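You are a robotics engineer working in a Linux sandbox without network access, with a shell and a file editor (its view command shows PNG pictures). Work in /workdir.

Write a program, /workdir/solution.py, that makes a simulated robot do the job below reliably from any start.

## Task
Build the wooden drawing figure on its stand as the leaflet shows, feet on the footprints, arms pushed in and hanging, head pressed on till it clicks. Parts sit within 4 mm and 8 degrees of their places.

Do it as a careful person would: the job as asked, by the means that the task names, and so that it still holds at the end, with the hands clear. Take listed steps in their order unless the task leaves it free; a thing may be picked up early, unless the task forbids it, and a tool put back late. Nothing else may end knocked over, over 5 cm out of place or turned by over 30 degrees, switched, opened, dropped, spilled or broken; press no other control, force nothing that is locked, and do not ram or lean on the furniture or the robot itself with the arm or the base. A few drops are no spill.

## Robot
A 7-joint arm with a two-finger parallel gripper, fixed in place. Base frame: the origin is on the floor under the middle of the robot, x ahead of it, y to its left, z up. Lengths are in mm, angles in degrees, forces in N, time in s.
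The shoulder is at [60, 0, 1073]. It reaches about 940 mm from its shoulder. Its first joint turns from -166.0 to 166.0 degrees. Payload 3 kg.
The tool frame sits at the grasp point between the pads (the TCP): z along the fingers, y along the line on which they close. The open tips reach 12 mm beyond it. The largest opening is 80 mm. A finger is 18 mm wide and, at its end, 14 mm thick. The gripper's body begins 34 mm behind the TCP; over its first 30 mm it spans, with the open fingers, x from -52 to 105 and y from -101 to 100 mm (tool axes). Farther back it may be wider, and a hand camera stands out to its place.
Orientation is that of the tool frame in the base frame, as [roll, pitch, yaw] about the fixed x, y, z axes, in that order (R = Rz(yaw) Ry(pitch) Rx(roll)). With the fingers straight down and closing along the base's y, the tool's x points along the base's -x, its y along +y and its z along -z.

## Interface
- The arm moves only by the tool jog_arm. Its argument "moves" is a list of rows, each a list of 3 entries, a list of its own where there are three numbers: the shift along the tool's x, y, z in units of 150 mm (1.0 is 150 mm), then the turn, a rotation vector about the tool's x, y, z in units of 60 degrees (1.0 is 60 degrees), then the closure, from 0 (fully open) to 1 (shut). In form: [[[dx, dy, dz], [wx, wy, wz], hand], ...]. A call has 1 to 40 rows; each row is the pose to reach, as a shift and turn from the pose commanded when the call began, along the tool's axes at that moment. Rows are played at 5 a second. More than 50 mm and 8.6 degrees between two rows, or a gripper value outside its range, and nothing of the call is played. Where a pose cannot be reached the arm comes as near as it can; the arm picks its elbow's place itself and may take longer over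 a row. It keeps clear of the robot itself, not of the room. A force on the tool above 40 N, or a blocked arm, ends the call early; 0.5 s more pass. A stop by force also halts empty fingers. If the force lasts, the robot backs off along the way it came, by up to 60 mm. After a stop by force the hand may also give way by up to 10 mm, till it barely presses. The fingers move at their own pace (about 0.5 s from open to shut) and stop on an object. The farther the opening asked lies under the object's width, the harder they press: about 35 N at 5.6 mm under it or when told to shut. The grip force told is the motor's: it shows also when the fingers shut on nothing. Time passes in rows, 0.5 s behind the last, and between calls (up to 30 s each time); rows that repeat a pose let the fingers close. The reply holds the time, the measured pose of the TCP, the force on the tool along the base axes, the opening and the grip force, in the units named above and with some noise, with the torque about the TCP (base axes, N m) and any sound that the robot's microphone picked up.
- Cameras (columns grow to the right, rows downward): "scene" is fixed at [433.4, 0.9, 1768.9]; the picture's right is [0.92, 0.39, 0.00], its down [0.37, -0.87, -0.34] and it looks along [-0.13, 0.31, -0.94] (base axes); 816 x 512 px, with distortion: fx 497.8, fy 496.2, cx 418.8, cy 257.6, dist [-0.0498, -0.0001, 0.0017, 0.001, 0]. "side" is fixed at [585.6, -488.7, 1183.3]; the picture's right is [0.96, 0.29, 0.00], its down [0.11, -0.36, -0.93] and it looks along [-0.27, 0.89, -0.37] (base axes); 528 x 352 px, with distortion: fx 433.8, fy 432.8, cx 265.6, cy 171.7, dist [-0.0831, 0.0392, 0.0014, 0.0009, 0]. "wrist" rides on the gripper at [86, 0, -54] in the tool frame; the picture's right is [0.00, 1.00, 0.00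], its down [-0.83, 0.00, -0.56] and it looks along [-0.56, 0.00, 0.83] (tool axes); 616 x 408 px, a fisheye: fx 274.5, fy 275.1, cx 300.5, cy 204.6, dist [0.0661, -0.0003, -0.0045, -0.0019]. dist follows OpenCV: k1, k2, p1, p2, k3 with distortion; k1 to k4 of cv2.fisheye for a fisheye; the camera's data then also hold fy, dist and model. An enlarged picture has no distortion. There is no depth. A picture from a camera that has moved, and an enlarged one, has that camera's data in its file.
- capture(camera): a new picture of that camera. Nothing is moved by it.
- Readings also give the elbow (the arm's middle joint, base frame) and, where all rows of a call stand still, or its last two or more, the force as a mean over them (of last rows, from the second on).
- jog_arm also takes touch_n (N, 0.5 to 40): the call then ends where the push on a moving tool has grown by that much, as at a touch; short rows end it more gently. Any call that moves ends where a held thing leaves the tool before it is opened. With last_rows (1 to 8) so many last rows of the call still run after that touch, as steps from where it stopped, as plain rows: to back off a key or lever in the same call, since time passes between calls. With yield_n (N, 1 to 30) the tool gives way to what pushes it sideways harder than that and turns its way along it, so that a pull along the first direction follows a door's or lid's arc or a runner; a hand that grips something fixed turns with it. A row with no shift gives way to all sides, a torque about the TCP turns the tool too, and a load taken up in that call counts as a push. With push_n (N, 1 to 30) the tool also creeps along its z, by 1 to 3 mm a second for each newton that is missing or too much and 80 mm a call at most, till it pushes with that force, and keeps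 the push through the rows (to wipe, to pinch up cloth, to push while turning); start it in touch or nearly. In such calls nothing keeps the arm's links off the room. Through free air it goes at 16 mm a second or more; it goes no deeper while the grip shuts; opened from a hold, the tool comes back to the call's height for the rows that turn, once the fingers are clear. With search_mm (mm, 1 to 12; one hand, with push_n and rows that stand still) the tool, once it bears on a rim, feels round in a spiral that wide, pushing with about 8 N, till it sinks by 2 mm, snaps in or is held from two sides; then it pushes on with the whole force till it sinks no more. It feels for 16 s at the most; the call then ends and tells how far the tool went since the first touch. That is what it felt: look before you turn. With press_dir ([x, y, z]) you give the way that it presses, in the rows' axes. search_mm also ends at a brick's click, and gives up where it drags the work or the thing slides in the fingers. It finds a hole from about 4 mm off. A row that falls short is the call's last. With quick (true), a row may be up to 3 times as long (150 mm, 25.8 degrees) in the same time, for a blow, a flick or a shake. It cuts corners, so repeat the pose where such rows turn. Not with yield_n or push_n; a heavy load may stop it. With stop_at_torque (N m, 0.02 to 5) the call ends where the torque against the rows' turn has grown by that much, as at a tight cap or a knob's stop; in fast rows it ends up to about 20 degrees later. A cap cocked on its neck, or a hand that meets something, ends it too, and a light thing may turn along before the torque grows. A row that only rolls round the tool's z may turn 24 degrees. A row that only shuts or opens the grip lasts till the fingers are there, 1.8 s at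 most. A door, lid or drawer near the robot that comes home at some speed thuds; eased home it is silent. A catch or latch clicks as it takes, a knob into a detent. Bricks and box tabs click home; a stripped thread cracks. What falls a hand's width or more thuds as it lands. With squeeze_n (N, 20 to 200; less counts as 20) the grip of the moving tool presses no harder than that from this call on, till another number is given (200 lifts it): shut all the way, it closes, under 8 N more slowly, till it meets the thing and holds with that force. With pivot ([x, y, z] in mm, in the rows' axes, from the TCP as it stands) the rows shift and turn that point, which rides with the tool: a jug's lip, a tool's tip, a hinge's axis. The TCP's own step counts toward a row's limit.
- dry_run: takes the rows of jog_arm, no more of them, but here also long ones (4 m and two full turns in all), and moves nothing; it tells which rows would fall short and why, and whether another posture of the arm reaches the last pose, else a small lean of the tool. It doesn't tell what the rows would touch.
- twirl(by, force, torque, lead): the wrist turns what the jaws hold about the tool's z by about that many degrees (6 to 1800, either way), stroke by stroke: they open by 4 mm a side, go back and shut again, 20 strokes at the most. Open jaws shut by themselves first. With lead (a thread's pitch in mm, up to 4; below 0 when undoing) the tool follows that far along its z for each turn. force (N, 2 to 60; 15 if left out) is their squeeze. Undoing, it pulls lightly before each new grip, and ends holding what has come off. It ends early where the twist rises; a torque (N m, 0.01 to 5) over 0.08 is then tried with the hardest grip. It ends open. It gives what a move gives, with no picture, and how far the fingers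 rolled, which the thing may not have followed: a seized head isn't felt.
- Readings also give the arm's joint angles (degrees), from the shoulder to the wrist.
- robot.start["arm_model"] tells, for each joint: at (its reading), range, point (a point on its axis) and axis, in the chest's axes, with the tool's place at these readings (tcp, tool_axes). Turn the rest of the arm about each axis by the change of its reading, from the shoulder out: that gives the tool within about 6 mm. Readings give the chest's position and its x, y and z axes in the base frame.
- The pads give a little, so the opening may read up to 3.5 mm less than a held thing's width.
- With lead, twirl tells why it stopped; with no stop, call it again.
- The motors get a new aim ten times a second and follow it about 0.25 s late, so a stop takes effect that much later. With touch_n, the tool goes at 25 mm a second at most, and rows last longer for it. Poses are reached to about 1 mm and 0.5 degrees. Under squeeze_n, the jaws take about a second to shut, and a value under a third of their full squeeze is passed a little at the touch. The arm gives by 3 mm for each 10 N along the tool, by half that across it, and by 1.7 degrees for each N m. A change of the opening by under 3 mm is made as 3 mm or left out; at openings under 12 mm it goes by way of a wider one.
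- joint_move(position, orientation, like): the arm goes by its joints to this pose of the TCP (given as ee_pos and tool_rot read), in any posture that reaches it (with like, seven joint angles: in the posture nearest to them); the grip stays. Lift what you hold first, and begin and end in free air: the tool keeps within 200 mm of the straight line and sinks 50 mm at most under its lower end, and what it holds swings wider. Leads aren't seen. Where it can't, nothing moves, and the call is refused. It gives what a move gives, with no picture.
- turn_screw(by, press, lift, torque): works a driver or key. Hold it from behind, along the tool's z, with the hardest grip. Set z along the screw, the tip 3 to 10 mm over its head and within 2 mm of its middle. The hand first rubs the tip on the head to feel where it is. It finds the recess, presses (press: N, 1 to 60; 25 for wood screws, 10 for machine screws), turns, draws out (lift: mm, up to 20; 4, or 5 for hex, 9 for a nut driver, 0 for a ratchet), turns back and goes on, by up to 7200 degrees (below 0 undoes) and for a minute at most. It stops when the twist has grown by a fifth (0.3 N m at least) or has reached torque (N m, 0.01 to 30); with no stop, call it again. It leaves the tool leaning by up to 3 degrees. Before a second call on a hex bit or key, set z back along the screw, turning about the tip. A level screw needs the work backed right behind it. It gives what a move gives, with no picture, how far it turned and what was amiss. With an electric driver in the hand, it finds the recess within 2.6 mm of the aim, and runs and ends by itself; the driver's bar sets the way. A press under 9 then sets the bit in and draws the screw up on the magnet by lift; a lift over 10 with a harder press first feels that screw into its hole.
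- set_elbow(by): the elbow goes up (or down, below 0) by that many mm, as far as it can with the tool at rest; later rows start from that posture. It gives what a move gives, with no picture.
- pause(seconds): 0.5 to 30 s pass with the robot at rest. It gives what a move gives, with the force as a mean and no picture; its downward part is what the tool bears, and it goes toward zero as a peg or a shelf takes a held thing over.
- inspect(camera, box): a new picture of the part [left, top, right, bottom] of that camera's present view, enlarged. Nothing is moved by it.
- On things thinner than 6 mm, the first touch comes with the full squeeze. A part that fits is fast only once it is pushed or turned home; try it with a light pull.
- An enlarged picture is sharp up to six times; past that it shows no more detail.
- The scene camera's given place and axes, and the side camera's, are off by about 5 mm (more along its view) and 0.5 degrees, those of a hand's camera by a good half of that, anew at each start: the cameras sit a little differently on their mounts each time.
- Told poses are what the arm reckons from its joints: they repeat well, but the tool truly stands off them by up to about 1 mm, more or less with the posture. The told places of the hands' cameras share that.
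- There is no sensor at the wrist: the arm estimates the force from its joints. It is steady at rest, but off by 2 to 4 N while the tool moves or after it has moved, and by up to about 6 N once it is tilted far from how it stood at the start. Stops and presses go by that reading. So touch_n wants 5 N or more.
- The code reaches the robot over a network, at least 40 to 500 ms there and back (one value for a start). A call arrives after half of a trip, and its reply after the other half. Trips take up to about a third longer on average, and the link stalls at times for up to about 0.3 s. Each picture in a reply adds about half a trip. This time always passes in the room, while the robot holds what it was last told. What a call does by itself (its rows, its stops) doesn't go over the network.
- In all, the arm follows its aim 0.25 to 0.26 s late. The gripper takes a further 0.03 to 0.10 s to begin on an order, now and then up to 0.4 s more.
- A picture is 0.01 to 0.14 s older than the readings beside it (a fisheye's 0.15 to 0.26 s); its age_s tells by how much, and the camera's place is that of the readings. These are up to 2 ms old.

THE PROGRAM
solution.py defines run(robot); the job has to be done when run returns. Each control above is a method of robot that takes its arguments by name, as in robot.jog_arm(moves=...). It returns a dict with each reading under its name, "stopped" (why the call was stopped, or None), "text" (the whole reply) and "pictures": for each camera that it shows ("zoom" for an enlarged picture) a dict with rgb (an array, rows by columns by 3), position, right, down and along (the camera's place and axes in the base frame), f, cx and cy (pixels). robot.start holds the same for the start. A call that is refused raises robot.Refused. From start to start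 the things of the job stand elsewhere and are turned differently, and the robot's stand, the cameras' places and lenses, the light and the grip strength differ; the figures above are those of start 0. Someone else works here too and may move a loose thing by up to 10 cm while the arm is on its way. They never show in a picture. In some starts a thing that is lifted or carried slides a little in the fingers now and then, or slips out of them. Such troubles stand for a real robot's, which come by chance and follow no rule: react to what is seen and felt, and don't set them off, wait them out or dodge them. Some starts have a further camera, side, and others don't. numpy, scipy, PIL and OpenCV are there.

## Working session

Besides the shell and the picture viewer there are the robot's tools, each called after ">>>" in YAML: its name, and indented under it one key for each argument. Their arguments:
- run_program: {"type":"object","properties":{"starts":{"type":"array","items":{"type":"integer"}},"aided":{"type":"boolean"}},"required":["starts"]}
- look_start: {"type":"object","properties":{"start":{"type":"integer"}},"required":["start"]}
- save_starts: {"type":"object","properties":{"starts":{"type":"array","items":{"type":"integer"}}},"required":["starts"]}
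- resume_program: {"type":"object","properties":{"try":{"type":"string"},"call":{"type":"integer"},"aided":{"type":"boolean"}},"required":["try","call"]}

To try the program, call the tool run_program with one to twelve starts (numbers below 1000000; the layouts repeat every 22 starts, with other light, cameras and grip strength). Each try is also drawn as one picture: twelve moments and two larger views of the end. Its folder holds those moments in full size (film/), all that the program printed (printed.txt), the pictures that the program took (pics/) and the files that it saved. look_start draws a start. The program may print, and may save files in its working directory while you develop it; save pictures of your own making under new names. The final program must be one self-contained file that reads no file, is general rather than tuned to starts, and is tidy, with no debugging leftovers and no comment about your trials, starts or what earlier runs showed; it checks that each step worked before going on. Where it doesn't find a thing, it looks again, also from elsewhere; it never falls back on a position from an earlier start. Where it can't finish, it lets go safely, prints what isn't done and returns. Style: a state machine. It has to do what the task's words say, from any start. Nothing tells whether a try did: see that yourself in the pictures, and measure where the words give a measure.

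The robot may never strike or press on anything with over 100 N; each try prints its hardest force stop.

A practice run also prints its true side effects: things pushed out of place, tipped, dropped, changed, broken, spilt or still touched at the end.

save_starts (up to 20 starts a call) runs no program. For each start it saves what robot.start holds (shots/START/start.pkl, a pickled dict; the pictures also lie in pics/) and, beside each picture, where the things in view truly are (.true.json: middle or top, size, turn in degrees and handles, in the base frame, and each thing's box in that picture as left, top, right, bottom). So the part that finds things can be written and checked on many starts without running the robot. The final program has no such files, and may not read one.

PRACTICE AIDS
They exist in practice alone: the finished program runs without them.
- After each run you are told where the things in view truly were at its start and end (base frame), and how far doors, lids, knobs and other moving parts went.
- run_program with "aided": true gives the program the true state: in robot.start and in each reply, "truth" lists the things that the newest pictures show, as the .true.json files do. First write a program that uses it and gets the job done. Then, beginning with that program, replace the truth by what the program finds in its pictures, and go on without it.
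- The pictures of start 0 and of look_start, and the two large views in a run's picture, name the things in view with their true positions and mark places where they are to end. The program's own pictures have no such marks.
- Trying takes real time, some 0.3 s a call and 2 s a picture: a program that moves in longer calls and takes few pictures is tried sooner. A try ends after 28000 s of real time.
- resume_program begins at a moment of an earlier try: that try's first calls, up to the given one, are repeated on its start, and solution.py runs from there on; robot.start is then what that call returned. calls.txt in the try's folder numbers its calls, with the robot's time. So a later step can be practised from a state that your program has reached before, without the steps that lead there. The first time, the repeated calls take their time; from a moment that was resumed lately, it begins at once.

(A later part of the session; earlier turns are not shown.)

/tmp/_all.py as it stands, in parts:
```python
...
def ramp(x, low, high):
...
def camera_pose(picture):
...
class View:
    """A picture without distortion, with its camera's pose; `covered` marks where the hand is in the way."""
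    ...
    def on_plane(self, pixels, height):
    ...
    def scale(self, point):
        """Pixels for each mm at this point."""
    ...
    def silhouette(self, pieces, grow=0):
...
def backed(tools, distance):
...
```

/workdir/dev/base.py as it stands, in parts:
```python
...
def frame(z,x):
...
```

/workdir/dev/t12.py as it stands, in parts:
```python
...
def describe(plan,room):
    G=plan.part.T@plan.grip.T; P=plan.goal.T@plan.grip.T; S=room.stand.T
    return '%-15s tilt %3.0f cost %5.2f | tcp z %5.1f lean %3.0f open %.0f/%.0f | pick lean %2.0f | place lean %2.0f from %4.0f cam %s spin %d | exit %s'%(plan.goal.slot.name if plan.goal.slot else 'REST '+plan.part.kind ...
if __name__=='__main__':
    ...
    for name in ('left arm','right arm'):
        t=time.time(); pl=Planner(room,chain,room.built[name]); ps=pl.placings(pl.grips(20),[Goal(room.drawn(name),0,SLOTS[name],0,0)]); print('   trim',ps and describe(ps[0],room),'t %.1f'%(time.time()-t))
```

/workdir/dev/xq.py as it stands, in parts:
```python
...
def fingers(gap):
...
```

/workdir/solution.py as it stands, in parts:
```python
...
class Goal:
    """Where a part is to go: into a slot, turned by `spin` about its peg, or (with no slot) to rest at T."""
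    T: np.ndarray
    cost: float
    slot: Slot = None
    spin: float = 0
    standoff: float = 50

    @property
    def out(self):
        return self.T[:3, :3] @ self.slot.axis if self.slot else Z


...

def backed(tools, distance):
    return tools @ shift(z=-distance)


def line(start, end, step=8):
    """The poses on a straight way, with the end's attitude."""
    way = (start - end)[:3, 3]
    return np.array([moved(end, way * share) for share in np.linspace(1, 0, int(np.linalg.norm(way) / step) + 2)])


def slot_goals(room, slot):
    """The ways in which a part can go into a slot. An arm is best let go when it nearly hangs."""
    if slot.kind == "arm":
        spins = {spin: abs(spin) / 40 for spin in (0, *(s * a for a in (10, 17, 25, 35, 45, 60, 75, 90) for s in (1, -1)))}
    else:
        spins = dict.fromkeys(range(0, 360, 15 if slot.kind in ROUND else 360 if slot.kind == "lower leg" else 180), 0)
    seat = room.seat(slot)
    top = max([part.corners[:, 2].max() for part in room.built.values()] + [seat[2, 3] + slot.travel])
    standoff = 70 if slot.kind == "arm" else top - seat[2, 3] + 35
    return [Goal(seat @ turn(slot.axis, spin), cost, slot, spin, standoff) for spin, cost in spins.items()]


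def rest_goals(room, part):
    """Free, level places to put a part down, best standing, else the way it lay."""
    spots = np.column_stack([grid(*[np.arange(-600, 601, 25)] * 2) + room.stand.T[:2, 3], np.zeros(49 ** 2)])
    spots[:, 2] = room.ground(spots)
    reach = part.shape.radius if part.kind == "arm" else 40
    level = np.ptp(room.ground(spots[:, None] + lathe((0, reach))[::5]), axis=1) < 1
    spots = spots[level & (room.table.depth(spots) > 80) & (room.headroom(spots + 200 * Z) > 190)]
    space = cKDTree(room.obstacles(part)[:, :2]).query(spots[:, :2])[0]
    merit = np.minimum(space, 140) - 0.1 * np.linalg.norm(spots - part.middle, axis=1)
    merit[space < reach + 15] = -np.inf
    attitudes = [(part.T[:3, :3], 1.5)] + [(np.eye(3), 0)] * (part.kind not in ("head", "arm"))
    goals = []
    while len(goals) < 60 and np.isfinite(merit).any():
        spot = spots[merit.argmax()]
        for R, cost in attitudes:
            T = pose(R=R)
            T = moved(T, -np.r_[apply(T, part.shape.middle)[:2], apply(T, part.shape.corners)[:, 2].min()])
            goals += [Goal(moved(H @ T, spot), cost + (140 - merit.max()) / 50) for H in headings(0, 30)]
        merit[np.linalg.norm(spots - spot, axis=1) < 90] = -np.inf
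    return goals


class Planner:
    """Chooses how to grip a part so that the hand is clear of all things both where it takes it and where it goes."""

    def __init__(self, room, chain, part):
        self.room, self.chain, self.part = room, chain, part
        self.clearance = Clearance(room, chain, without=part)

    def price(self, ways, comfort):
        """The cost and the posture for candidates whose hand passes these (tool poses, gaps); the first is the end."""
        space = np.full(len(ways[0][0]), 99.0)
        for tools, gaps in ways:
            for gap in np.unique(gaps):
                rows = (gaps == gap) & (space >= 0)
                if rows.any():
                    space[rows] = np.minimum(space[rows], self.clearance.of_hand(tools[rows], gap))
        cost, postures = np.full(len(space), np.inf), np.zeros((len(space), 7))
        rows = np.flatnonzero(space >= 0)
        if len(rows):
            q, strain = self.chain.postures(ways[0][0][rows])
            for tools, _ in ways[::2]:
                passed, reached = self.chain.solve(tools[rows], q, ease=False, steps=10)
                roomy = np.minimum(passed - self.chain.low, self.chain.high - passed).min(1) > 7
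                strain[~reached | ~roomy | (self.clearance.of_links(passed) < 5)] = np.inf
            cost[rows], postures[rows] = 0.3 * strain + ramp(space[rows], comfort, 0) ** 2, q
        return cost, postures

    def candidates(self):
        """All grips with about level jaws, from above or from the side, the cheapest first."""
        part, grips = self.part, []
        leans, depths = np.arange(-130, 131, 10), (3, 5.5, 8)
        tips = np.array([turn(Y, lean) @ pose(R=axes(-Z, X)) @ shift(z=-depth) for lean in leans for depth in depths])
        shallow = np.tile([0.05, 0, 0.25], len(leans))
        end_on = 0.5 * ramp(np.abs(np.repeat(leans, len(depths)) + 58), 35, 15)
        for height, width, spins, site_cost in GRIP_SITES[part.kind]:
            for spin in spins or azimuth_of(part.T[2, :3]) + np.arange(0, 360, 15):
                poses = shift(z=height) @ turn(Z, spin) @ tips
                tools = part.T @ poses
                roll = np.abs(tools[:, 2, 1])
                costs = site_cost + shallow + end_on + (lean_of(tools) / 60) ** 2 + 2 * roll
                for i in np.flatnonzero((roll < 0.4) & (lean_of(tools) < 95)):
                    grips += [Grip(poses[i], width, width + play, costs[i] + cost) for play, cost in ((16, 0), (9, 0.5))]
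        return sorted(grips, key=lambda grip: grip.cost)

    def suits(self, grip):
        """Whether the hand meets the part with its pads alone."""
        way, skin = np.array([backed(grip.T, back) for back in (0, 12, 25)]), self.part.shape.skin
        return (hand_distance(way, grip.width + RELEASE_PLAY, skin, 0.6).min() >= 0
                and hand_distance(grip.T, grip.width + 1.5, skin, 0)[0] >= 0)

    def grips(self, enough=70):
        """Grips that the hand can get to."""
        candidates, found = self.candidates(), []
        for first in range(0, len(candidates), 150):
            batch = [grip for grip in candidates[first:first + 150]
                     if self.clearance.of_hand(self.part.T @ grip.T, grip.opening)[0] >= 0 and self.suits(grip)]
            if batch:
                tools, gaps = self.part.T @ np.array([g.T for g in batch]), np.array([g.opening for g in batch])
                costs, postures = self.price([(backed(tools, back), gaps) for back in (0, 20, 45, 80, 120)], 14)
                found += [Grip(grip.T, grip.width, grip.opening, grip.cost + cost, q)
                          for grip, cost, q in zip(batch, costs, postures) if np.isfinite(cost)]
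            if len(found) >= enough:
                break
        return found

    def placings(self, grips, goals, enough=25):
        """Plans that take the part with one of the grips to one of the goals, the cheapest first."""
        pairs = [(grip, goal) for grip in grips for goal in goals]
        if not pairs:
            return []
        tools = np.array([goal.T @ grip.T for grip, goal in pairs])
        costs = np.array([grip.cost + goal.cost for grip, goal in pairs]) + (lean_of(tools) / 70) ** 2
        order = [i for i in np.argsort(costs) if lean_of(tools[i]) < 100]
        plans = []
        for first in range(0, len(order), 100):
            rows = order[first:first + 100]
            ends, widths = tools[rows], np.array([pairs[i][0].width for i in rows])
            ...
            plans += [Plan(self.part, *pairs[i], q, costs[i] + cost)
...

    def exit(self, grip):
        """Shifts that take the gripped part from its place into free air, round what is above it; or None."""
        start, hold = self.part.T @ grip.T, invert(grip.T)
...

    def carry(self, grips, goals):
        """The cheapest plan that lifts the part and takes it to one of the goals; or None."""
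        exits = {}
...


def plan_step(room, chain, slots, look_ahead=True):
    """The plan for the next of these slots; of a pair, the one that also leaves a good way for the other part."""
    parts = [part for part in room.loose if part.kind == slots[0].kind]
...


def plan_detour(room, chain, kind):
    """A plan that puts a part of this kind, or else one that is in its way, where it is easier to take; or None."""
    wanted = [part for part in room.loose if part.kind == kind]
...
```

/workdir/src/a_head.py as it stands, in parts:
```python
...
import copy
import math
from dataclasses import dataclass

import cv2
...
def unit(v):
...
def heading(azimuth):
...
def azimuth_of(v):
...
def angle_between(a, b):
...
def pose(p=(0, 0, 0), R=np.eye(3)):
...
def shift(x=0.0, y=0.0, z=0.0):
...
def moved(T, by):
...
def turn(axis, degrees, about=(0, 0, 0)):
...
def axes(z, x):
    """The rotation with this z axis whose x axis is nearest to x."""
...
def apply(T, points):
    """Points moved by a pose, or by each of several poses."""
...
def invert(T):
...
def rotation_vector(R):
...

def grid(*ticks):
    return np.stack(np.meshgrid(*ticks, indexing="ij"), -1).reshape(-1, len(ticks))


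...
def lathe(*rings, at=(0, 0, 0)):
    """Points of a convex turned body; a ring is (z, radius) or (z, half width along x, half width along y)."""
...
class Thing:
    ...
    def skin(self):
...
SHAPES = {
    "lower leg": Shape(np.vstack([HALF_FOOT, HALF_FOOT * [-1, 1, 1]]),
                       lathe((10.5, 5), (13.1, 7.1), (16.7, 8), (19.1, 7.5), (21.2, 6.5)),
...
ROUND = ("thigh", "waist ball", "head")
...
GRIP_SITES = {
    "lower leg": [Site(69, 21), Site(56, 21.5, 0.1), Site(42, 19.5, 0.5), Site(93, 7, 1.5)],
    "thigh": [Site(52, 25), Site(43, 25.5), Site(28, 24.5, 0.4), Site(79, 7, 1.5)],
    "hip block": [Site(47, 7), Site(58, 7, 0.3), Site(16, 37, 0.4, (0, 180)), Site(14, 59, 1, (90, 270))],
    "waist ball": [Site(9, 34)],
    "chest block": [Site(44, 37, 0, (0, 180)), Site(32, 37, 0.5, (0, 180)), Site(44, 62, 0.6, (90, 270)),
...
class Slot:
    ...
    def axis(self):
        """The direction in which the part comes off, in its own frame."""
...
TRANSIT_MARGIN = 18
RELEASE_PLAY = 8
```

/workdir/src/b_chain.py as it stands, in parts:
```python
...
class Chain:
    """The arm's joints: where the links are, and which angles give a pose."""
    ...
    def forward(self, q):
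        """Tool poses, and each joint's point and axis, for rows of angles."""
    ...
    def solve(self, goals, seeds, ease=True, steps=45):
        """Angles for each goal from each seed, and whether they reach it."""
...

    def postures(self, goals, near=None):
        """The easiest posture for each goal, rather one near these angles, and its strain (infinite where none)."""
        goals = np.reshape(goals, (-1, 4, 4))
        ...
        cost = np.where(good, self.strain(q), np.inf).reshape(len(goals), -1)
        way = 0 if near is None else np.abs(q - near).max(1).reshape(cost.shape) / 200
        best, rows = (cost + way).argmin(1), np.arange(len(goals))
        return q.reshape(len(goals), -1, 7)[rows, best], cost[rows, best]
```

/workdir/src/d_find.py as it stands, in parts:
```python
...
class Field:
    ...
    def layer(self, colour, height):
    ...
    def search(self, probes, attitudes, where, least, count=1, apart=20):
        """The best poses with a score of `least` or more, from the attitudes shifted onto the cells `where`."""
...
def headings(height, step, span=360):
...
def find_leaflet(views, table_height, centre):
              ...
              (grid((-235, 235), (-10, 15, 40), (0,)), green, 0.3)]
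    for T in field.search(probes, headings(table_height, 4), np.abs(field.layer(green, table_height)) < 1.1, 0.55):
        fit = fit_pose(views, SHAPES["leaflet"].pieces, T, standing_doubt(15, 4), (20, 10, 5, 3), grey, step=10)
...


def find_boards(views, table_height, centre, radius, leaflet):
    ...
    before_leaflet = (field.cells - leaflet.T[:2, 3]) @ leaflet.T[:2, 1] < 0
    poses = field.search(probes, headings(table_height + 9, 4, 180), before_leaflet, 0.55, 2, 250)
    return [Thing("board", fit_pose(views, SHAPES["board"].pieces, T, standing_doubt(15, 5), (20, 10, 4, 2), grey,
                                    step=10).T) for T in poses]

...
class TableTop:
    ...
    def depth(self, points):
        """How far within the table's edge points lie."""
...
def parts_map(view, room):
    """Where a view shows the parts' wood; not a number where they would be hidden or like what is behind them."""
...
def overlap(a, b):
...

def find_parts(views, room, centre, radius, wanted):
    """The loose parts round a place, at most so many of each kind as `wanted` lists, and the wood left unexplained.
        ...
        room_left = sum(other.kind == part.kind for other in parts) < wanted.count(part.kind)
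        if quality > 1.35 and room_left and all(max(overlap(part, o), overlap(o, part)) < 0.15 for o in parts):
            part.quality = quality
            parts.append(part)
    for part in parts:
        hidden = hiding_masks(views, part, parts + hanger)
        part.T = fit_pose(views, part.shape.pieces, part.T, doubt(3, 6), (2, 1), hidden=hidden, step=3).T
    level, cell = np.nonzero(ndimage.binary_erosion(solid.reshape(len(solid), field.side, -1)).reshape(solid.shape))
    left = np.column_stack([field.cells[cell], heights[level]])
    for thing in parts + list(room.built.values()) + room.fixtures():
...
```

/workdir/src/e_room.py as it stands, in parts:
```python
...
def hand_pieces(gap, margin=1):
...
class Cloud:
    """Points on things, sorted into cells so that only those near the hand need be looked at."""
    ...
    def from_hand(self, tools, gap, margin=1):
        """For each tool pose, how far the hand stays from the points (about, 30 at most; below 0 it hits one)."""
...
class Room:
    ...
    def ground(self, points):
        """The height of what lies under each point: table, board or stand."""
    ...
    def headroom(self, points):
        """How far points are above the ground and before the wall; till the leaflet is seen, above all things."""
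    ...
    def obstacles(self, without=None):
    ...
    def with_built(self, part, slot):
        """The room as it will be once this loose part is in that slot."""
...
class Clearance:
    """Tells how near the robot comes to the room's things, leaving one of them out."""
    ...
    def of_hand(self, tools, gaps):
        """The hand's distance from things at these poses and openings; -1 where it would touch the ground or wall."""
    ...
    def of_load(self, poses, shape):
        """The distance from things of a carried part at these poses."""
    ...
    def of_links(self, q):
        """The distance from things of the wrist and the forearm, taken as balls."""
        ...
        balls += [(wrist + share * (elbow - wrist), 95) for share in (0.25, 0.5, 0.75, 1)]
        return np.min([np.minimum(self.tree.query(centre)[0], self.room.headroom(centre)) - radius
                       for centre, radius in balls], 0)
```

```bash
cd /workdir && cp -r src /tmp/src_ctx3 && python - <<'EOF'
import re
def sub(f,a,b,n=1):
    s=open(f).read(); assert s.count(a)>=1,(f,a); open(f,'w').write(s.replace(a,b,n))
# chain
sub('src/b_chain.py','''    def postures(self, goals, near=None):
        """The easiest posture for each goal, rather one near these angles, and its strain (infinite where none)."""''',
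'''    def postures(self, goals, dislike):
        """The best posture for each goal, by its strain and by `dislike`, and its strain (infinite where none)."""''')
sub('src/b_chain.py','''        way = 0 if near is None else np.abs(q - near).max(1).reshape(cost.shape) / 200
        best, rows = (cost + way).argmin(1), np.arange(len(goals))''','''        best, rows = (cost + dislike(q).reshape(cost.shape)).argmin(1), np.arange(len(goals))''')
# find
sub('src/d_find.py','''    for T in field.search(probes, headings(table_height, 4), np.abs(field.layer(green, table_height)) < 1.1, 0.55):''',
'''    for T in field.search(probes, headings(table_height, 4), field.inner, 0.55):''')
sub('src/d_find.py','''    poses = field.search(probes, headings(table_height + 9, 4, 180), before_leaflet, 0.55, 2, 250)
''','''    attitudes = [T @ turn(Z, azimuth_of(leaflet.T[:3, 0]) - 90) for T in headings(table_height + 9, 4, 180)]
    poses = field.search(probes, attitudes, before_leaflet, 0.55, 2, 250)
''')
sub('src/d_find.py','''quality > 1.35 and room_left and all(max(overlap(part, o), overlap(o, part)) < 0.15 for o in parts):
            part.quality = quality
''','''quality > 1.5 and room_left and all(max(overlap(part, o), overlap(o, part)) < 0.15 for o in parts):
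''')
sub('src/d_find.py','''hidden=hidden, step=3).T
''','''hidden=hidden, step=3).T
        settle(part, room)
''')
sub('src/d_find.py','''def find_parts(''','''def settle(part, room):
    """Sets a part upright if it nearly is, and down on what lies under it."""
    if angle_between(part.T[:3, 2], Z) < (13 if part.kind == "waist ball" else 5):
        part.T = pose(part.middle, axes(Z, part.T[:3, 0])) @ pose(-part.shape.middle)
    part.T = moved(part.T, -Z * np.clip(np.min(part.corners[:, 2] - room.ground(part.corners)), -3, 3))


def shows_strays(view, room):
    """Whether a view shows wood where no part is known to be."""
    mm = view.scale(view.on_plane(view.centre[None], room.table_height)[0])
    known = view.silhouette([piece for part in room.loose for piece in part.pieces], round(5 * mm))
    strays = ndimage.binary_opening((parts_map(view, room) > 0.6) & ~known, iterations=math.ceil(2.5 * mm))
    return strays.sum() > 120 * mm ** 2


def find_parts(''')
sub('src/e_room.py','''        return np.min([np.minimum(self.tree.query(centre)[0], self.room.headroom(centre)) - radius
                       for centre, radius in balls], 0)''','''        return np.min([np.minimum(self.tree.query(centre, distance_upper_bound=radius + 30)[0],
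                                  self.room.headroom(centre)) - radius for centre, radius in balls], 0)''')
sub('src/a_head.py','import math\n','import math\nfrom collections import Counter\n')
sub('src/a_head.py','from dataclasses import dataclass\n','from dataclasses import dataclass, replace\n')
sub('src/a_head.py','''def grid(*ticks):''','''def backed(tools, distance):
    return tools @ shift(z=-distance)


def line(start, end, step=8):
    """The poses on a straight way, with the end's attitude."""
    way = (start - end)[:3, 3]
    return np.array([moved(end, way * share) for share in np.linspace(1, 0, int(np.linalg.norm(way) / step) + 2)])


def ring(axis, radius, count):
    """Shifts all round, square to an axis."""
    return [axes(axis, unit((1, 2, 3))) @ heading(360 * i / count) * radius for i in range(count)]


def grid(*ticks):''')
EOF
cat > src/f_hand.py <<'EOF'


# ---------------------------------------------------------------------------------------------------- the robot

class Trouble(Exception):
    """A step went otherwise than planned."""


class Hand:
    """Moves the robot's tool, takes pictures with its camera and keeps its latest readings.

    `load` is the part in the jaws, with its pose in the tool frame.
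    """

    def __init__(self, robot):
        self.robot, self.chain = robot, Chain(robot.start)
        self.closure, self.load = 0.0, None
        self.note(robot.start)
        self.lens = robot.start["pictures"]["wrist"]
        self.camera = invert(self.at) @ camera_pose(self.lens)
        self.mount, self.gains = np.eye(4), np.ones(3)

    def note(self, reply):
        self.at = pose(reply["ee_pos"], Rotation.from_euler("xyz", reply["tool_rot"], degrees=True).as_matrix())
        self.q, self.gap = np.array(reply["joint angles"], float), reply["finger_gap"]
        self.stopped, self.heard = reply.get("stopped"), str(reply.get("heard", ""))

    def order(self, control, **arguments):
        try:
            self.note(control(**arguments))
        except self.robot.Refused as refusal:
            raise Trouble(f"the robot refused a move: {refusal}") from refusal
        if self.load and self.gap < EMPTY_GAP:
            self.load = None
            raise Trouble("the part slipped out of the fingers")
        if self.stopped and "touch_n" not in arguments:
            raise Trouble(f"the arm was stopped: {self.stopped}")

    def slide(self, goal, step=30, touch=None):
        """Goes straight to a pose. With `touch` (N), tells whether a touch ended the move."""
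        change = invert(self.at) @ goal
        way, twist = change[:3, 3], rotation_vector(change[:3, :3])
        count = int(np.clip(max(np.linalg.norm(way) / step, np.linalg.norm(twist) / 5) + 1, 1, 40))
        rows = [[list(way * i / count / 150), list(twist * i / count / 60), self.closure] for i in range(1, count + 1)]
        self.order(self.robot.jog_arm, moves=rows, **({"touch_n": touch} if touch else {}))
        return bool(self.stopped)

    def swing(self, goal, q):
        """Goes to a pose by the joints."""
        angles = Rotation.from_matrix(goal[:3, :3]).as_euler("xyz", degrees=True)
        self.order(self.robot.joint_move, position=list(goal[:3, 3]), orientation=list(angles), like=list(q))

    def set_gap(self, gap):
        self.load, self.closure = None, float(np.clip(1 - gap / 80, 0, 1))
        self.order(self.robot.jog_arm, moves=[[[0, 0, 0], [0, 0, 0], self.closure]] * 2)

    def wait(self, seconds):
        self.order(self.robot.pause, seconds=seconds)

    def carried(self):
        return Thing(self.load.kind, self.at @ self.load.T)

    def viewpoint(self, target, azimuth, elevation, distance, lead=8):
        """The tool pose that sees the target from there, `lead` degrees off the picture's middle, clear of the jaws."""
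        place = target + distance * turn(np.cross(heading(azimuth), Z), elevation)[:3, :3] @ heading(azimuth)
        along = -turn(np.cross(heading(azimuth), Z), elevation - lead)[:3, :3] @ heading(azimuth)
        return pose(place, axes(along, heading(azimuth - 90))) @ invert(self.camera)

    def would_see(self, tools, points):
        """For each tool pose, the share of the points that the camera sees past the hand and its load."""
        local = apply(np.array([invert(tool @ self.camera) for tool in tools]), points)
        rays = local / np.linalg.norm(local, axis=-1, keepdims=True)
        seen = (np.abs(rays[..., 0]) < 0.75) & (np.abs(rays[..., 1]) < 0.6) & (rays[..., 2] > 0.5)
        blocks = hand_pieces(self.gap, 0.5)[:6] + self.load.pieces
        for block in blocks:
            cone = apply(invert(self.camera), block)
            sides = ConvexHull(cone[:, :2] / np.maximum(cone[:, 2:], 5)).equations
            flat = local[..., :2] / np.maximum(local[..., 2:], 5)
            seen &= (flat @ sides[:, :2].T + sides[:, 2]).max(-1) > 0.02
        return seen.mean(1)

    def photograph(self, points):
        """An enlarged picture of the hand camera that takes in these points."""
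        local = apply(invert(self.at @ self.camera), points)
        off_axis = np.hypot(local[:, 0], local[:, 1]) + 1e-9
        angle = np.arctan2(off_axis, local[:, 2])
        radius = self.lens["f"] * angle * (1 + self.lens["dist"][0] * angle ** 2)
        size = np.array(self.lens["rgb"].shape[1::-1])
        pixels = np.clip(local[:, :2] * (radius / off_axis)[:, None] + [self.lens["cx"], self.lens["cy"]], 0, size)
        half = int(np.clip(np.ptp(pixels, axis=0).max() / 2 + 12, 50, size[1] / 2 - 4))
        middle = np.clip((pixels.min(0) + pixels.max(0)) / 2, half, size - half).astype(int)
        reply = self.robot.inspect(camera="wrist", box=[int(n) for n in (*(middle - half), *(middle + half))])
        view = View(reply["pictures"]["zoom"], self.gains)
        self.at = moved(self.at, (view.told - self.at @ self.camera)[:3, 3])
        self.gains, view.T = view.gains, view.told @ self.mount
        view.covered = view.silhouette([apply(self.at, p) for p in hand_pieces(self.gap, 0.5)[:7]], 2)
        return view


class Pilot:
    """Takes the hand through free air, on the lowest way that keeps it and its load clear of all things."""

    def __init__(self, hand, room):
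        self.hand, self.room, self.chain = hand, room, hand.chain

    def free_space(self, clearance, tools, q):
        space, load = np.minimum(clearance.of_hand(tools, self.hand.gap), clearance.of_links(q)), self.hand.load
        if load:
            above = self.room.headroom(apply(tools @ load.T, load.shape.corners)).min(1)
            space = np.minimum(space, np.minimum(clearance.of_load(tools @ load.T, load.shape), above))
        return space

    def can_slide(self, clearance, start, end, margin):
        """Whether the straight way between two poses near the present one is within reach and clear."""
        tools = line(start, end)
        q, reached = self.chain.solve(tools, np.tile(self.hand.q, (len(tools), 1)), ease=False, steps=12)
        return reached.all() and self.free_space(clearance, tools, q).min() >= margin

    def leg(self, start, q_start, goal, q_goal):
        """Tool poses and joint angles along a straight line of the joints."""
        count = int(max(np.abs(q_goal - q_start).max() / 1.5, 3))
        share = np.linspace(0, 1, count + 1)[:, None]
        q = q_start + share * (q_goal - q_start)
        tools = self.chain.forward(q)[0]
        tools[:, :3, 3] += (1 - share) * (start - tools[0])[:3, 3] + share * (goal - tools[-1])[:3, 3]
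        tools[-1] = goal
        return tools, q

    def route(self, clearance, goal, q_goal, margin):
        """The legs of a clear way to the goal, or None."""
        ends, q_ends = np.array([self.hand.at, goal]), np.array([self.hand.q, q_goal])
        space_at_ends = self.free_space(clearance, ends, q_ends)
        if space_at_ends[1] < 0:
            return None
        low, high = np.sort(ends[:, 2, 3])
        for level in np.r_[np.arange(low, high - 20, 45), high + np.array([0, 25, 50, 80, 120, 170, 230, 300, 380])]:
            raised = np.array([moved(T, Z * max(0, level - T[2, 3])) for T in ends])
            q_raised, reached = self.chain.solve(raised, q_ends, ease=False, steps=20)
            if not reached.all():
                continue
            stops = [(ends[0], q_ends[0])]
            stops += [(raised[i], q_raised[i]) for i in (0, 1) if level > ends[i, 2, 3] + 1] + [(goal, q_goal)]
            legs = [self.leg(*a, *b) for a, b in zip(stops, stops[1:])]
            tools, q = (np.concatenate(column) for column in zip(*legs))
            from_ends = np.linalg.norm(tools[:, None, :3, 3] - ends[:, :3, 3], axis=2)
            wanted = np.minimum(margin, (space_at_ends - 1.5 + 0.1 * from_ends).min(1))
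            if np.all(self.free_space(clearance, tools, q) >= wanted):
                return legs
        return None

    def travel(self, *goals, like=None):
        """Goes to the first of these poses that can be reached, in a posture like the given one; tells if it did."""
        clearance = Clearance(self.room, self.chain)
        for margin in (TRANSIT_MARGIN, 3):
            for goal in goals:
                if like is None:
                    (q,), (strain,) = self.chain.postures(goal, lambda q: np.abs(q - self.hand.q).max(1) / 200)
                    reached = np.isfinite(strain)
                else:
                    (q,), (reached,) = self.chain.solve(goal, [like], ease=False, steps=20)
                legs = self.route(clearance, goal, q, margin) if reached else None
                if legs:
                    self.follow(legs)
                    return True
        return False

    def follow(self, legs):
        for tools, q in legs:
            for i in np.linspace(0, len(q) - 1, math.ceil(len(q) / 30) + 1)[1:].astype(int):
                self.hand.swing(tools[i], q[i])

    def views(self, points, *sights):
        """Pictures of the points from about these (azimuth, elevation, distance), where the hand can get there."""
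        target, views = (points.min(0) + points.max(0)) / 2, []
        options = [(0, 0, 1), (0, 8, 1), (15, 0, 1), (-15, 0, 1), (0, 8, 1.25), (0, -10, 1), (30, 0, 1), (-30, 0, 1)]
        for azimuth, elevation, distance in sights:
            poses = [self.hand.viewpoint(target, azimuth + a, elevation + e, distance * d) for a, e, d in options]
            if self.travel(*poses):
                views.append(self.hand.photograph(points))
        return views
EOF
cat > src/g_plan.py <<'EOF'


# ---------------------------------------------------------------------------------------------------- planning

@dataclass(eq=False)
class Grip:
    """A way to take a part: the tool's pose in the part's frame, the width held, the opening and the arm's posture.

    With a `twist` the jaws come askew and turn a lying part square as they close. With `overhead` the hand comes
    down from above rather than along its fingers.
    """
    T: np.ndarray
    width: float
    opening: float
    cost: float = 0
    twist: float = 0
    overhead: bool = False
    q: np.ndarray = None

    def on(self, part):
        """The tool's pose at which the jaws close."""
        tool = part.T @ self.T
        return turn(Z, self.twist, tool[:3, 3]) @ tool if self.twist else tool


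@dataclass(eq=False)
class Goal:
    """Where a part is to go: into a slot, turned by `spin` about its peg, or (with no slot) to rest at T."""
    T: np.ndarray
    cost: float = 0
    slot: Slot = None
    spin: float = 0
    standoff: float = 50

    @property
    def out(self):
        return self.T[:3, :3] @ self.slot.axis if self.slot else Z


@dataclass(eq=False)
class Plan:
    """How a part gets to its goal: the grip, the shifts that lift it out, and the arm's posture at the goal."""
    part: Thing
    grip: Grip
    goal: Goal
    q: np.ndarray
    cost: float
    exit: list = ()


def lean_of(tools):
    return np.degrees(np.arccos(np.clip(-tools[..., 2, 2], -1, 1)))


def approach(tools, overhead):
    """The poses that lead to a grip, from the grip outwards."""
    near = [backed(tools, back) for back in (0, 20, LAST_LOOK)]
    return near + [moved(near[-1], Z * far) if overhead else backed(near[-1], far) for far in (25, 50, 75, 100)]


def slot_goals(room, slot):
    """The ways in which a part can go into a slot. An arm is best let go when it nearly hangs."""
    seat = room.seat(slot)
    if slot.kind == "arm":
        spins = np.outer((0, 10, 17, 25, 35, 45, 60, 75, 90), (1, -1)).ravel()[1:]
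        return [Goal(seat @ turn(slot.axis, spin), abs(spin) / 40, slot, spin, 70) for spin in spins]
    spins = range(0, 360, 15 if slot.kind in ROUND else 360 if slot.kind == "lower leg" else 180)
    top = max([part.corners[:, 2].max() for part in room.built.values()] + [seat[2, 3] + slot.travel])
    return [Goal(seat @ turn(slot.axis, spin), 0, slot, spin, top - seat[2, 3] + 35) for spin in spins]


def rest_goals(room, part):
    """Free, level places to put a part down, best standing, else the way it lay."""
    spots = np.column_stack([grid(*[np.arange(-600, 601, 25)] * 2) + room.stand.T[:2, 3], np.zeros(49 ** 2)])
    spots[:, 2] = room.ground(spots)
    reach = part.shape.radius if part.kind == "arm" else 40
    level = np.ptp(room.ground(spots[:, None] + lathe((0, reach))[::5]), axis=1) < 1
    handy = np.abs(np.linalg.norm(spots[:, :2], axis=1) - 550) < 150
    spots = spots[level & handy & (room.table.depth(spots) > 80) & (room.headroom(spots + 200 * Z) > 190)]
    space = cKDTree(room.obstacles(part)[:, :2]).query(spots[:, :2])[0]
    merit = np.minimum(space, 140) - 0.1 * np.linalg.norm(spots - part.middle, axis=1)
    merit[space < reach + 15] = -np.inf
    attitudes = [(part.T[:3, :3], 1.5)] + [(np.eye(3), 0)] * (part.kind not in ("head", "arm"))
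    goals = []
    while len(goals) < 60 and np.isfinite(merit).any():
        spot = spots[merit.argmax()]
        for R, cost in attitudes:
            T = pose(R=R)
            T = moved(T, -np.r_[apply(T, part.shape.middle)[:2], apply(T, part.shape.corners)[:, 2].min()])
            goals += [Goal(moved(H @ T, spot), cost + (140 - merit.max()) / 50) for H in headings(0, 30)]
        merit[np.linalg.norm(spots - spot, axis=1) < 90] = -np.inf
    return goals


class Planner:
    """Chooses how to grip a part so that the hand is clear of all things both where it takes it and where it goes."""

    def __init__(self, room, chain, part):
        self.room, self.chain, self.part = room, chain, part
        self.clearance, self.skin = Clearance(room, chain, without=part), Cloud(part.shape.skin)

    def price(self, ways, comfort):
        """The cost and the posture for candidates whose hand passes these (tool poses, gaps); the first is the end."""
        space = np.full(len(ways[0][0]), 99.0)
        for tools, gaps in ways:
            rows = space >= 0
            space[rows] = np.minimum(space[rows], self.clearance.of_hand(tools[rows], gaps[rows]))
        cost, postures = np.full(len(space), np.inf), np.zeros((len(space), 7))
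        rows = np.flatnonzero(space >= 0)
        if len(rows):
            q, strain = self.chain.postures(ways[0][0][rows], lambda q: 9 * ramp(self.clearance.of_links(q), 25, 0))
            for tools, _ in ways[::2]:
                passed, reached = self.chain.solve(tools[rows], q, ease=False, steps=10)
                roomy = np.minimum(passed - self.chain.low, self.chain.high - passed).min(1) > 7
                strain[~reached | ~roomy | (self.clearance.of_links(passed) < 5)] = np.inf
            cost[rows], postures[rows] = 0.3 * strain + ramp(space[rows], comfort, 0) ** 2, q
        return cost, postures

    def candidates(self, twists):
        """All grips with about level jaws, from above or from the side, the cheapest first."""
        part, grips = self.part, []
        leans, depths = np.arange(-130, 131, 10), (3, 5.5, 8)
        tips = np.array([turn(Y, lean) @ pose(R=axes(-Z, X)) @ shift(z=-depth) for lean in leans for depth in depths])
        shallow = np.tile([0.05, 0, 0.25], len(leans))
        end_on = 0.5 * ramp(np.abs(np.repeat(leans, len(depths)) + 58), 35, 15)
        for site in GRIP_SITES[part.kind]:
            hand = np.vstack(hand_pieces(site.width + 9))
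            for spin in site.spins or azimuth_of(part.T[2, :3]) + np.arange(0, 360, 15):
                poses = shift(z=site.height) @ turn(Z, spin) @ turn(X, site.skew) @ tips
                tools = part.T @ poses
                roll, lean = np.abs(tools[:, 2, 1]), lean_of(tools)
                costs = site.cost + shallow + end_on + (lean / 60) ** 2 + 2 * roll
                rows = np.flatnonzero((roll < 0.4) & (lean < 95))
                rows = rows[self.room.headroom(apply(tools[rows], hand)).min(1) >= 0]
                for twist in twists:
                    span = round((site.width + 22 * abs(heading(twist)[1])) / heading(twist)[0])
                    grips += [Grip(poses[i], site.width, span + play, costs[i] + cost + abs(twist) / 30, twist)
                              for i in rows for play, cost in ((16, 0), (9, 0.5))]
        return sorted(grips, key=lambda grip: grip.cost)

    def suits(self, grip):
        """Whether the hand meets the part with its pads alone."""
        entry = invert(self.part.T) @ grip.on(self.part)
        checks = [(grip.T, grip.width + RELEASE_PLAY)] + [(entry, grip.opening)] * bool(grip.twist)
        return (all(self.skin.from_hand([backed(T, back) for back in (0, 12, 25)], gap, 0.6).min() >= 0
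                    for T, gap in checks) and self.skin.from_hand(grip.T, grip.width + 1.5, 0).min() >= 0)

    def grips(self, enough=70, twists=(0,)):
        """Grips that the hand can get to."""
        candidates, found = self.candidates(twists), []
        for first in range(0, len(candidates), 150):
            batch = np.array(candidates[first:first + 150])
            tools, gaps = np.array([g.on(self.part) for g in batch]), np.array([g.opening for g in batch])
            rows = np.flatnonzero(self.clearance.of_hand(tools, gaps) >= 0)
            rows = rows[np.array([self.suits(grip) for grip in batch[rows]], bool)]
            for overhead in (False, True):
                costs, postures = self.price([(way, gaps[rows]) for way in approach(tools[rows], overhead)], 14)
                found += [replace(grip, cost=grip.cost + cost, overhead=overhead, q=q)
                          for grip, cost, q in zip(batch[rows], costs, postures) if np.isfinite(cost)]
                rows = rows[np.isinf(costs)]
            if len(found) >= enough:
                break
        return found

    def placings(self, grips, goals, enough=25):
        """Plans that take the part with one of the grips to one of the goals, the cheapest first."""
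        pairs = [(grip, goal) for grip in grips for goal in goals]
        if not pairs:
            return []
        tools = np.array([goal.T @ grip.T for grip, goal in pairs])
        costs = np.array([grip.cost + goal.cost for grip, goal in pairs]) + (lean_of(tools) / 70) ** 2
        order = [i for i in np.argsort(costs) if lean_of(tools[i]) < 100]
        plans = []
        for first in range(0, len(order), 100):
            rows = order[first:first + 100]
            ends, widths = tools[rows], np.array([pairs[i][0].width for i in rows])
            lifts = np.array([pose(pairs[i][1].out * pairs[i][1].standoff) - np.eye(4) for i in rows])
            ways = [(backed(ends, back), widths + RELEASE_PLAY) for back in (0, 20, 45, 60, BACK_OFF)]
            ways += [(ends + lifts * share, widths) for share in (0.12, 0.3, 0.6, 1)]
            plans += [Plan(self.part, *pairs[i], q, costs[i] + cost)
                      for i, cost, q in zip(rows, *self.price(ways, 5)) if np.isfinite(cost)]
            if len(plans) >= enough:
                break
        return sorted(plans, key=lambda plan: plan.cost)

    def exit(self, grip):
        """Shifts that take the gripped part from its place into free air, round what is above it; or None."""
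        start, hold, shape = grip.on(self.part), invert(grip.T), self.part.shape
        turning = [turn(Z, grip.twist * share, start[:3, 3]) @ self.part.T for share in np.linspace(0, 1, 6)]
        space = self.clearance.of_load(turning, shape)
        least = min(2, space[0] - 1)
        asides = [0 * X] + [heading(azimuth) * far for far in (40, 90) for azimuth in range(0, 360, 45)]
        for aside in asides if space.min() >= least else ():
            corners = [0 * Z, 20 * Z, 20 * Z + aside]
            way = np.concatenate([line(moved(start, a), moved(start, b)) for a, b in zip(corners, corners[1:])])
            tools = np.concatenate([way, [moved(way[-1], Z * z) for z in range(30, 181, 10)]])
            hand, load = self.clearance.of_hand(tools, grip.width), self.clearance.of_load(tools @ hold, shape)
            if hand.min() >= 0 and load.min() >= least:
                tight = np.flatnonzero(np.minimum(hand, load)[len(way):] < TRANSIT_MARGIN)
                shifts = corners[1:] * bool(aside.any()) + [corners[-1] + Z * (40 + 10 * max(tight, default=-1))]
                poses = [moved(start, by) for by in shifts]
                if self.chain.solve(poses, [grip.q] * len(poses), ease=False, steps=15)[1].all():
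                    return shifts
        return None

    def carry(self, grips, goals):
        """The cheapest plan that lifts the part and takes it to one of the goals; or None."""
        while plans := self.placings(grips, goals):
            for plan in plans:
                if plan.grip in grips:
                    plan.exit = self.exit(plan.grip)
                    if plan.exit:
                        return plan
                    grips = [grip for grip in grips if grip is not plan.grip]
        return None


def plan_step(room, chain, slots, look_ahead=True):
    """The plan for the next of these slots; of a pair, the one that also leaves a good way for the other part."""
    parts = [part for part in room.loose if part.kind == slots[0].kind]
    options = []
    for part in parts:
        planner = Planner(room, chain, part)
        grips = planner.grips()
        options += [plan for plan in (planner.carry(grips, slot_goals(room, slot)) for slot in slots) if plan]
    if look_ahead and len(slots) > 1 and len(parts) > 1:
        for plan in options:
            others = [slot for slot in slots if slot is not plan.goal.slot]
            second = plan_step(room.with_built(plan.part, plan.goal.slot), chain, others, False)
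            plan.cost += second.cost if second else 20
    return min(options, key=lambda plan: plan.cost, default=None)


def plan_detour(room, chain, kind):
    """A plan that puts a part of this kind, or else one that is in its way, where it is easier to take; or None."""
    wanted = [part for part in room.loose if part.kind == kind]
    distances = {part: min(np.linalg.norm(part.middle - other.middle) for other in wanted) for part in room.loose}
    for part in sorted(room.loose, key=distances.get):
        if distances[part] < 140:
            planner = Planner(room, chain, part)
            lying_rod = part.kind in ("arm", "thigh", "lower leg") and abs(part.T[2, 2]) < 0.5
            twists = (0, 15, -15, 30, -30, 45, -45) if lying_rod else (0,)
            plan = planner.carry(planner.grips(25, twists), rest_goals(room, part))
            if plan:
                return plan
    return None


def plan_touch_up(room, chain, slot):
    """A plan that takes a built part where it sits and sets it right; or None."""
    planner = Planner(room, chain, room.built[slot.name])
    plans = planner.placings(planner.grips(25), [Goal(room.seat(slot), slot=slot, standoff=0)])
    return plans[0] if plans else None
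EOF
cat >> src/a_head.py <<'EOF'
LAST_LOOK = 45
BACK_OFF = 75
EMPTY_GAP = 2
EOF
cd dev && sed -i "s/pl=Planner(room,chain,room.built\[name\]); ps=pl.placings(pl.grips(20),\[Goal(room.drawn(name),0,SLOTS\[name\],0,0)\]); print('   trim',ps and describe(ps\[0\],room)/ps=plan_touch_up(room,chain,SLOTS[name]); print('   trim',ps and describe(ps,room)/; s/G=plan.part.T@plan.grip.T;/G=plan.grip.on(plan.part);/; s/np.round(plan.exit\[-1\]) if len(plan.exit) else '')/(np.round(plan.exit[-1]) if len(plan.exit) else '',plan.grip.twist,plan.grip.overhead))/" t12.py && time python t12.py 7 9 12 | grep -v "lower leg\|thigh\|hip\|waist\|chest"
```

```text
== start 7
   head            tilt  77 cost  4.58 | tcp z  30.7 lean  99 open 35/51 | pick lean 23 | place lean 99 from  128 cam up spin 120 | exit (array([  0.,   0., 150.]), 0, True) t 0.8
   right arm       tilt  87 cost  5.40 | tcp z -67.0 lean 100 open 14/30 | pick lean 13 | place lean 57 from  111 cam down spin -45 | exit (array([  0.,   0., 160.]), 0, False) t 10.0
   left arm        tilt  87 cost  3.55 | tcp z -77.0 lean 100 open 14/30 | pick lean 13 | place lean 81 from -167 cam down spin -75 | exit (array([ 0.,  0., 50.]), 0, False) t 1.1
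   trim left arm        tilt   0 cost  1.63 | tcp z -40.5 lean  50 open 16/32 | pick lean 50 | place lean 50 from    8 cam down spin 0 | exit ('', 0, False) t 1.6
   trim right arm       tilt   0 cost  2.51 | tcp z -52.2 lean  60 open 14/30 | pick lean 60 | place lean 60 from  143 cam down spin 0 | exit ('', 0, False) t 2.0
== start 9
   head            tilt  77 cost  0.84 | tcp z  35.8 lean  60 open 31/47 | pick lean 17 | place lean 60 from   45 cam down spin 45 | exit (array([ 0.,  0., 50.]), 0, True) t 1.9
   right arm       tilt  89 cost 22.00 | tcp z -40.0 lean  60 open 16/32 | pick lean 29 | place lean 26 from  114 cam down spin -35 | exit (array([ 0.,  0., 80.]), 0, False) t 2.0
   NO PLAN left arm REST arm        tilt  88 cost  3.02 | tcp z -28.1 lean  70 open 17/33 | pick lean 18 | place lean 18 from   59 cam down spin 0 | exit (array([  0.,   0., 170.]), 0, True)
   trim left arm        tilt   0 cost  1.62 | tcp z -40.5 lean  50 open 16/32 | pick lean 50 | place lean 50 from    6 cam down spin 0 | exit ('', 0, False) t 1.8
   trim right arm       tilt   0 cost  2.53 | tcp z -52.2 lean  60 open 14/30 | pick lean 60 | place lean 60 from  171 cam up spin 0 | exit ('', 0, False) t 6.6
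== start 12
   head            tilt  73 cost  1.04 | tcp z  34.9 lean  70 open 31/47 | pick lean  3 | place lean 70 from   28 cam down spin 30 | exit (array([ 0.,  0., 50.]), 0, False) t 1.2
   left arm        tilt  90 cost 22.31 | tcp z -77.0 lean 100 open 14/30 | pick lean 10 | place lean 44 from  -64 cam up spin -60 | exit (array([ 0.,  0., 50.]), 0, False) t 4.7
   NO PLAN right arm REST arm        tilt  89 cost  3.47 | tcp z -30.0 lean  90 open 17/39 | pick lean  1 | place lean  1 from   60 cam - spin 0 | exit (array([ 0.,  0., 90.]), -15, False)
   trim left arm        tilt   0 cost  1.56 | tcp z -40.5 lean  50 open 16/32 | pick lean 50 | place lean 50 from   -3 cam down spin 0 | exit ('', 0, False) t 2.2
   trim right arm       tilt   0 cost  2.53 | tcp z -52.2 lean  60 open 14/30 | pick lean 60 | place lean 60 from  177 cam up spin 0 | exit ('', 0, False) t 6.6
real	1m51.597s
user	1m48.713s
sys	0m0.367s
```

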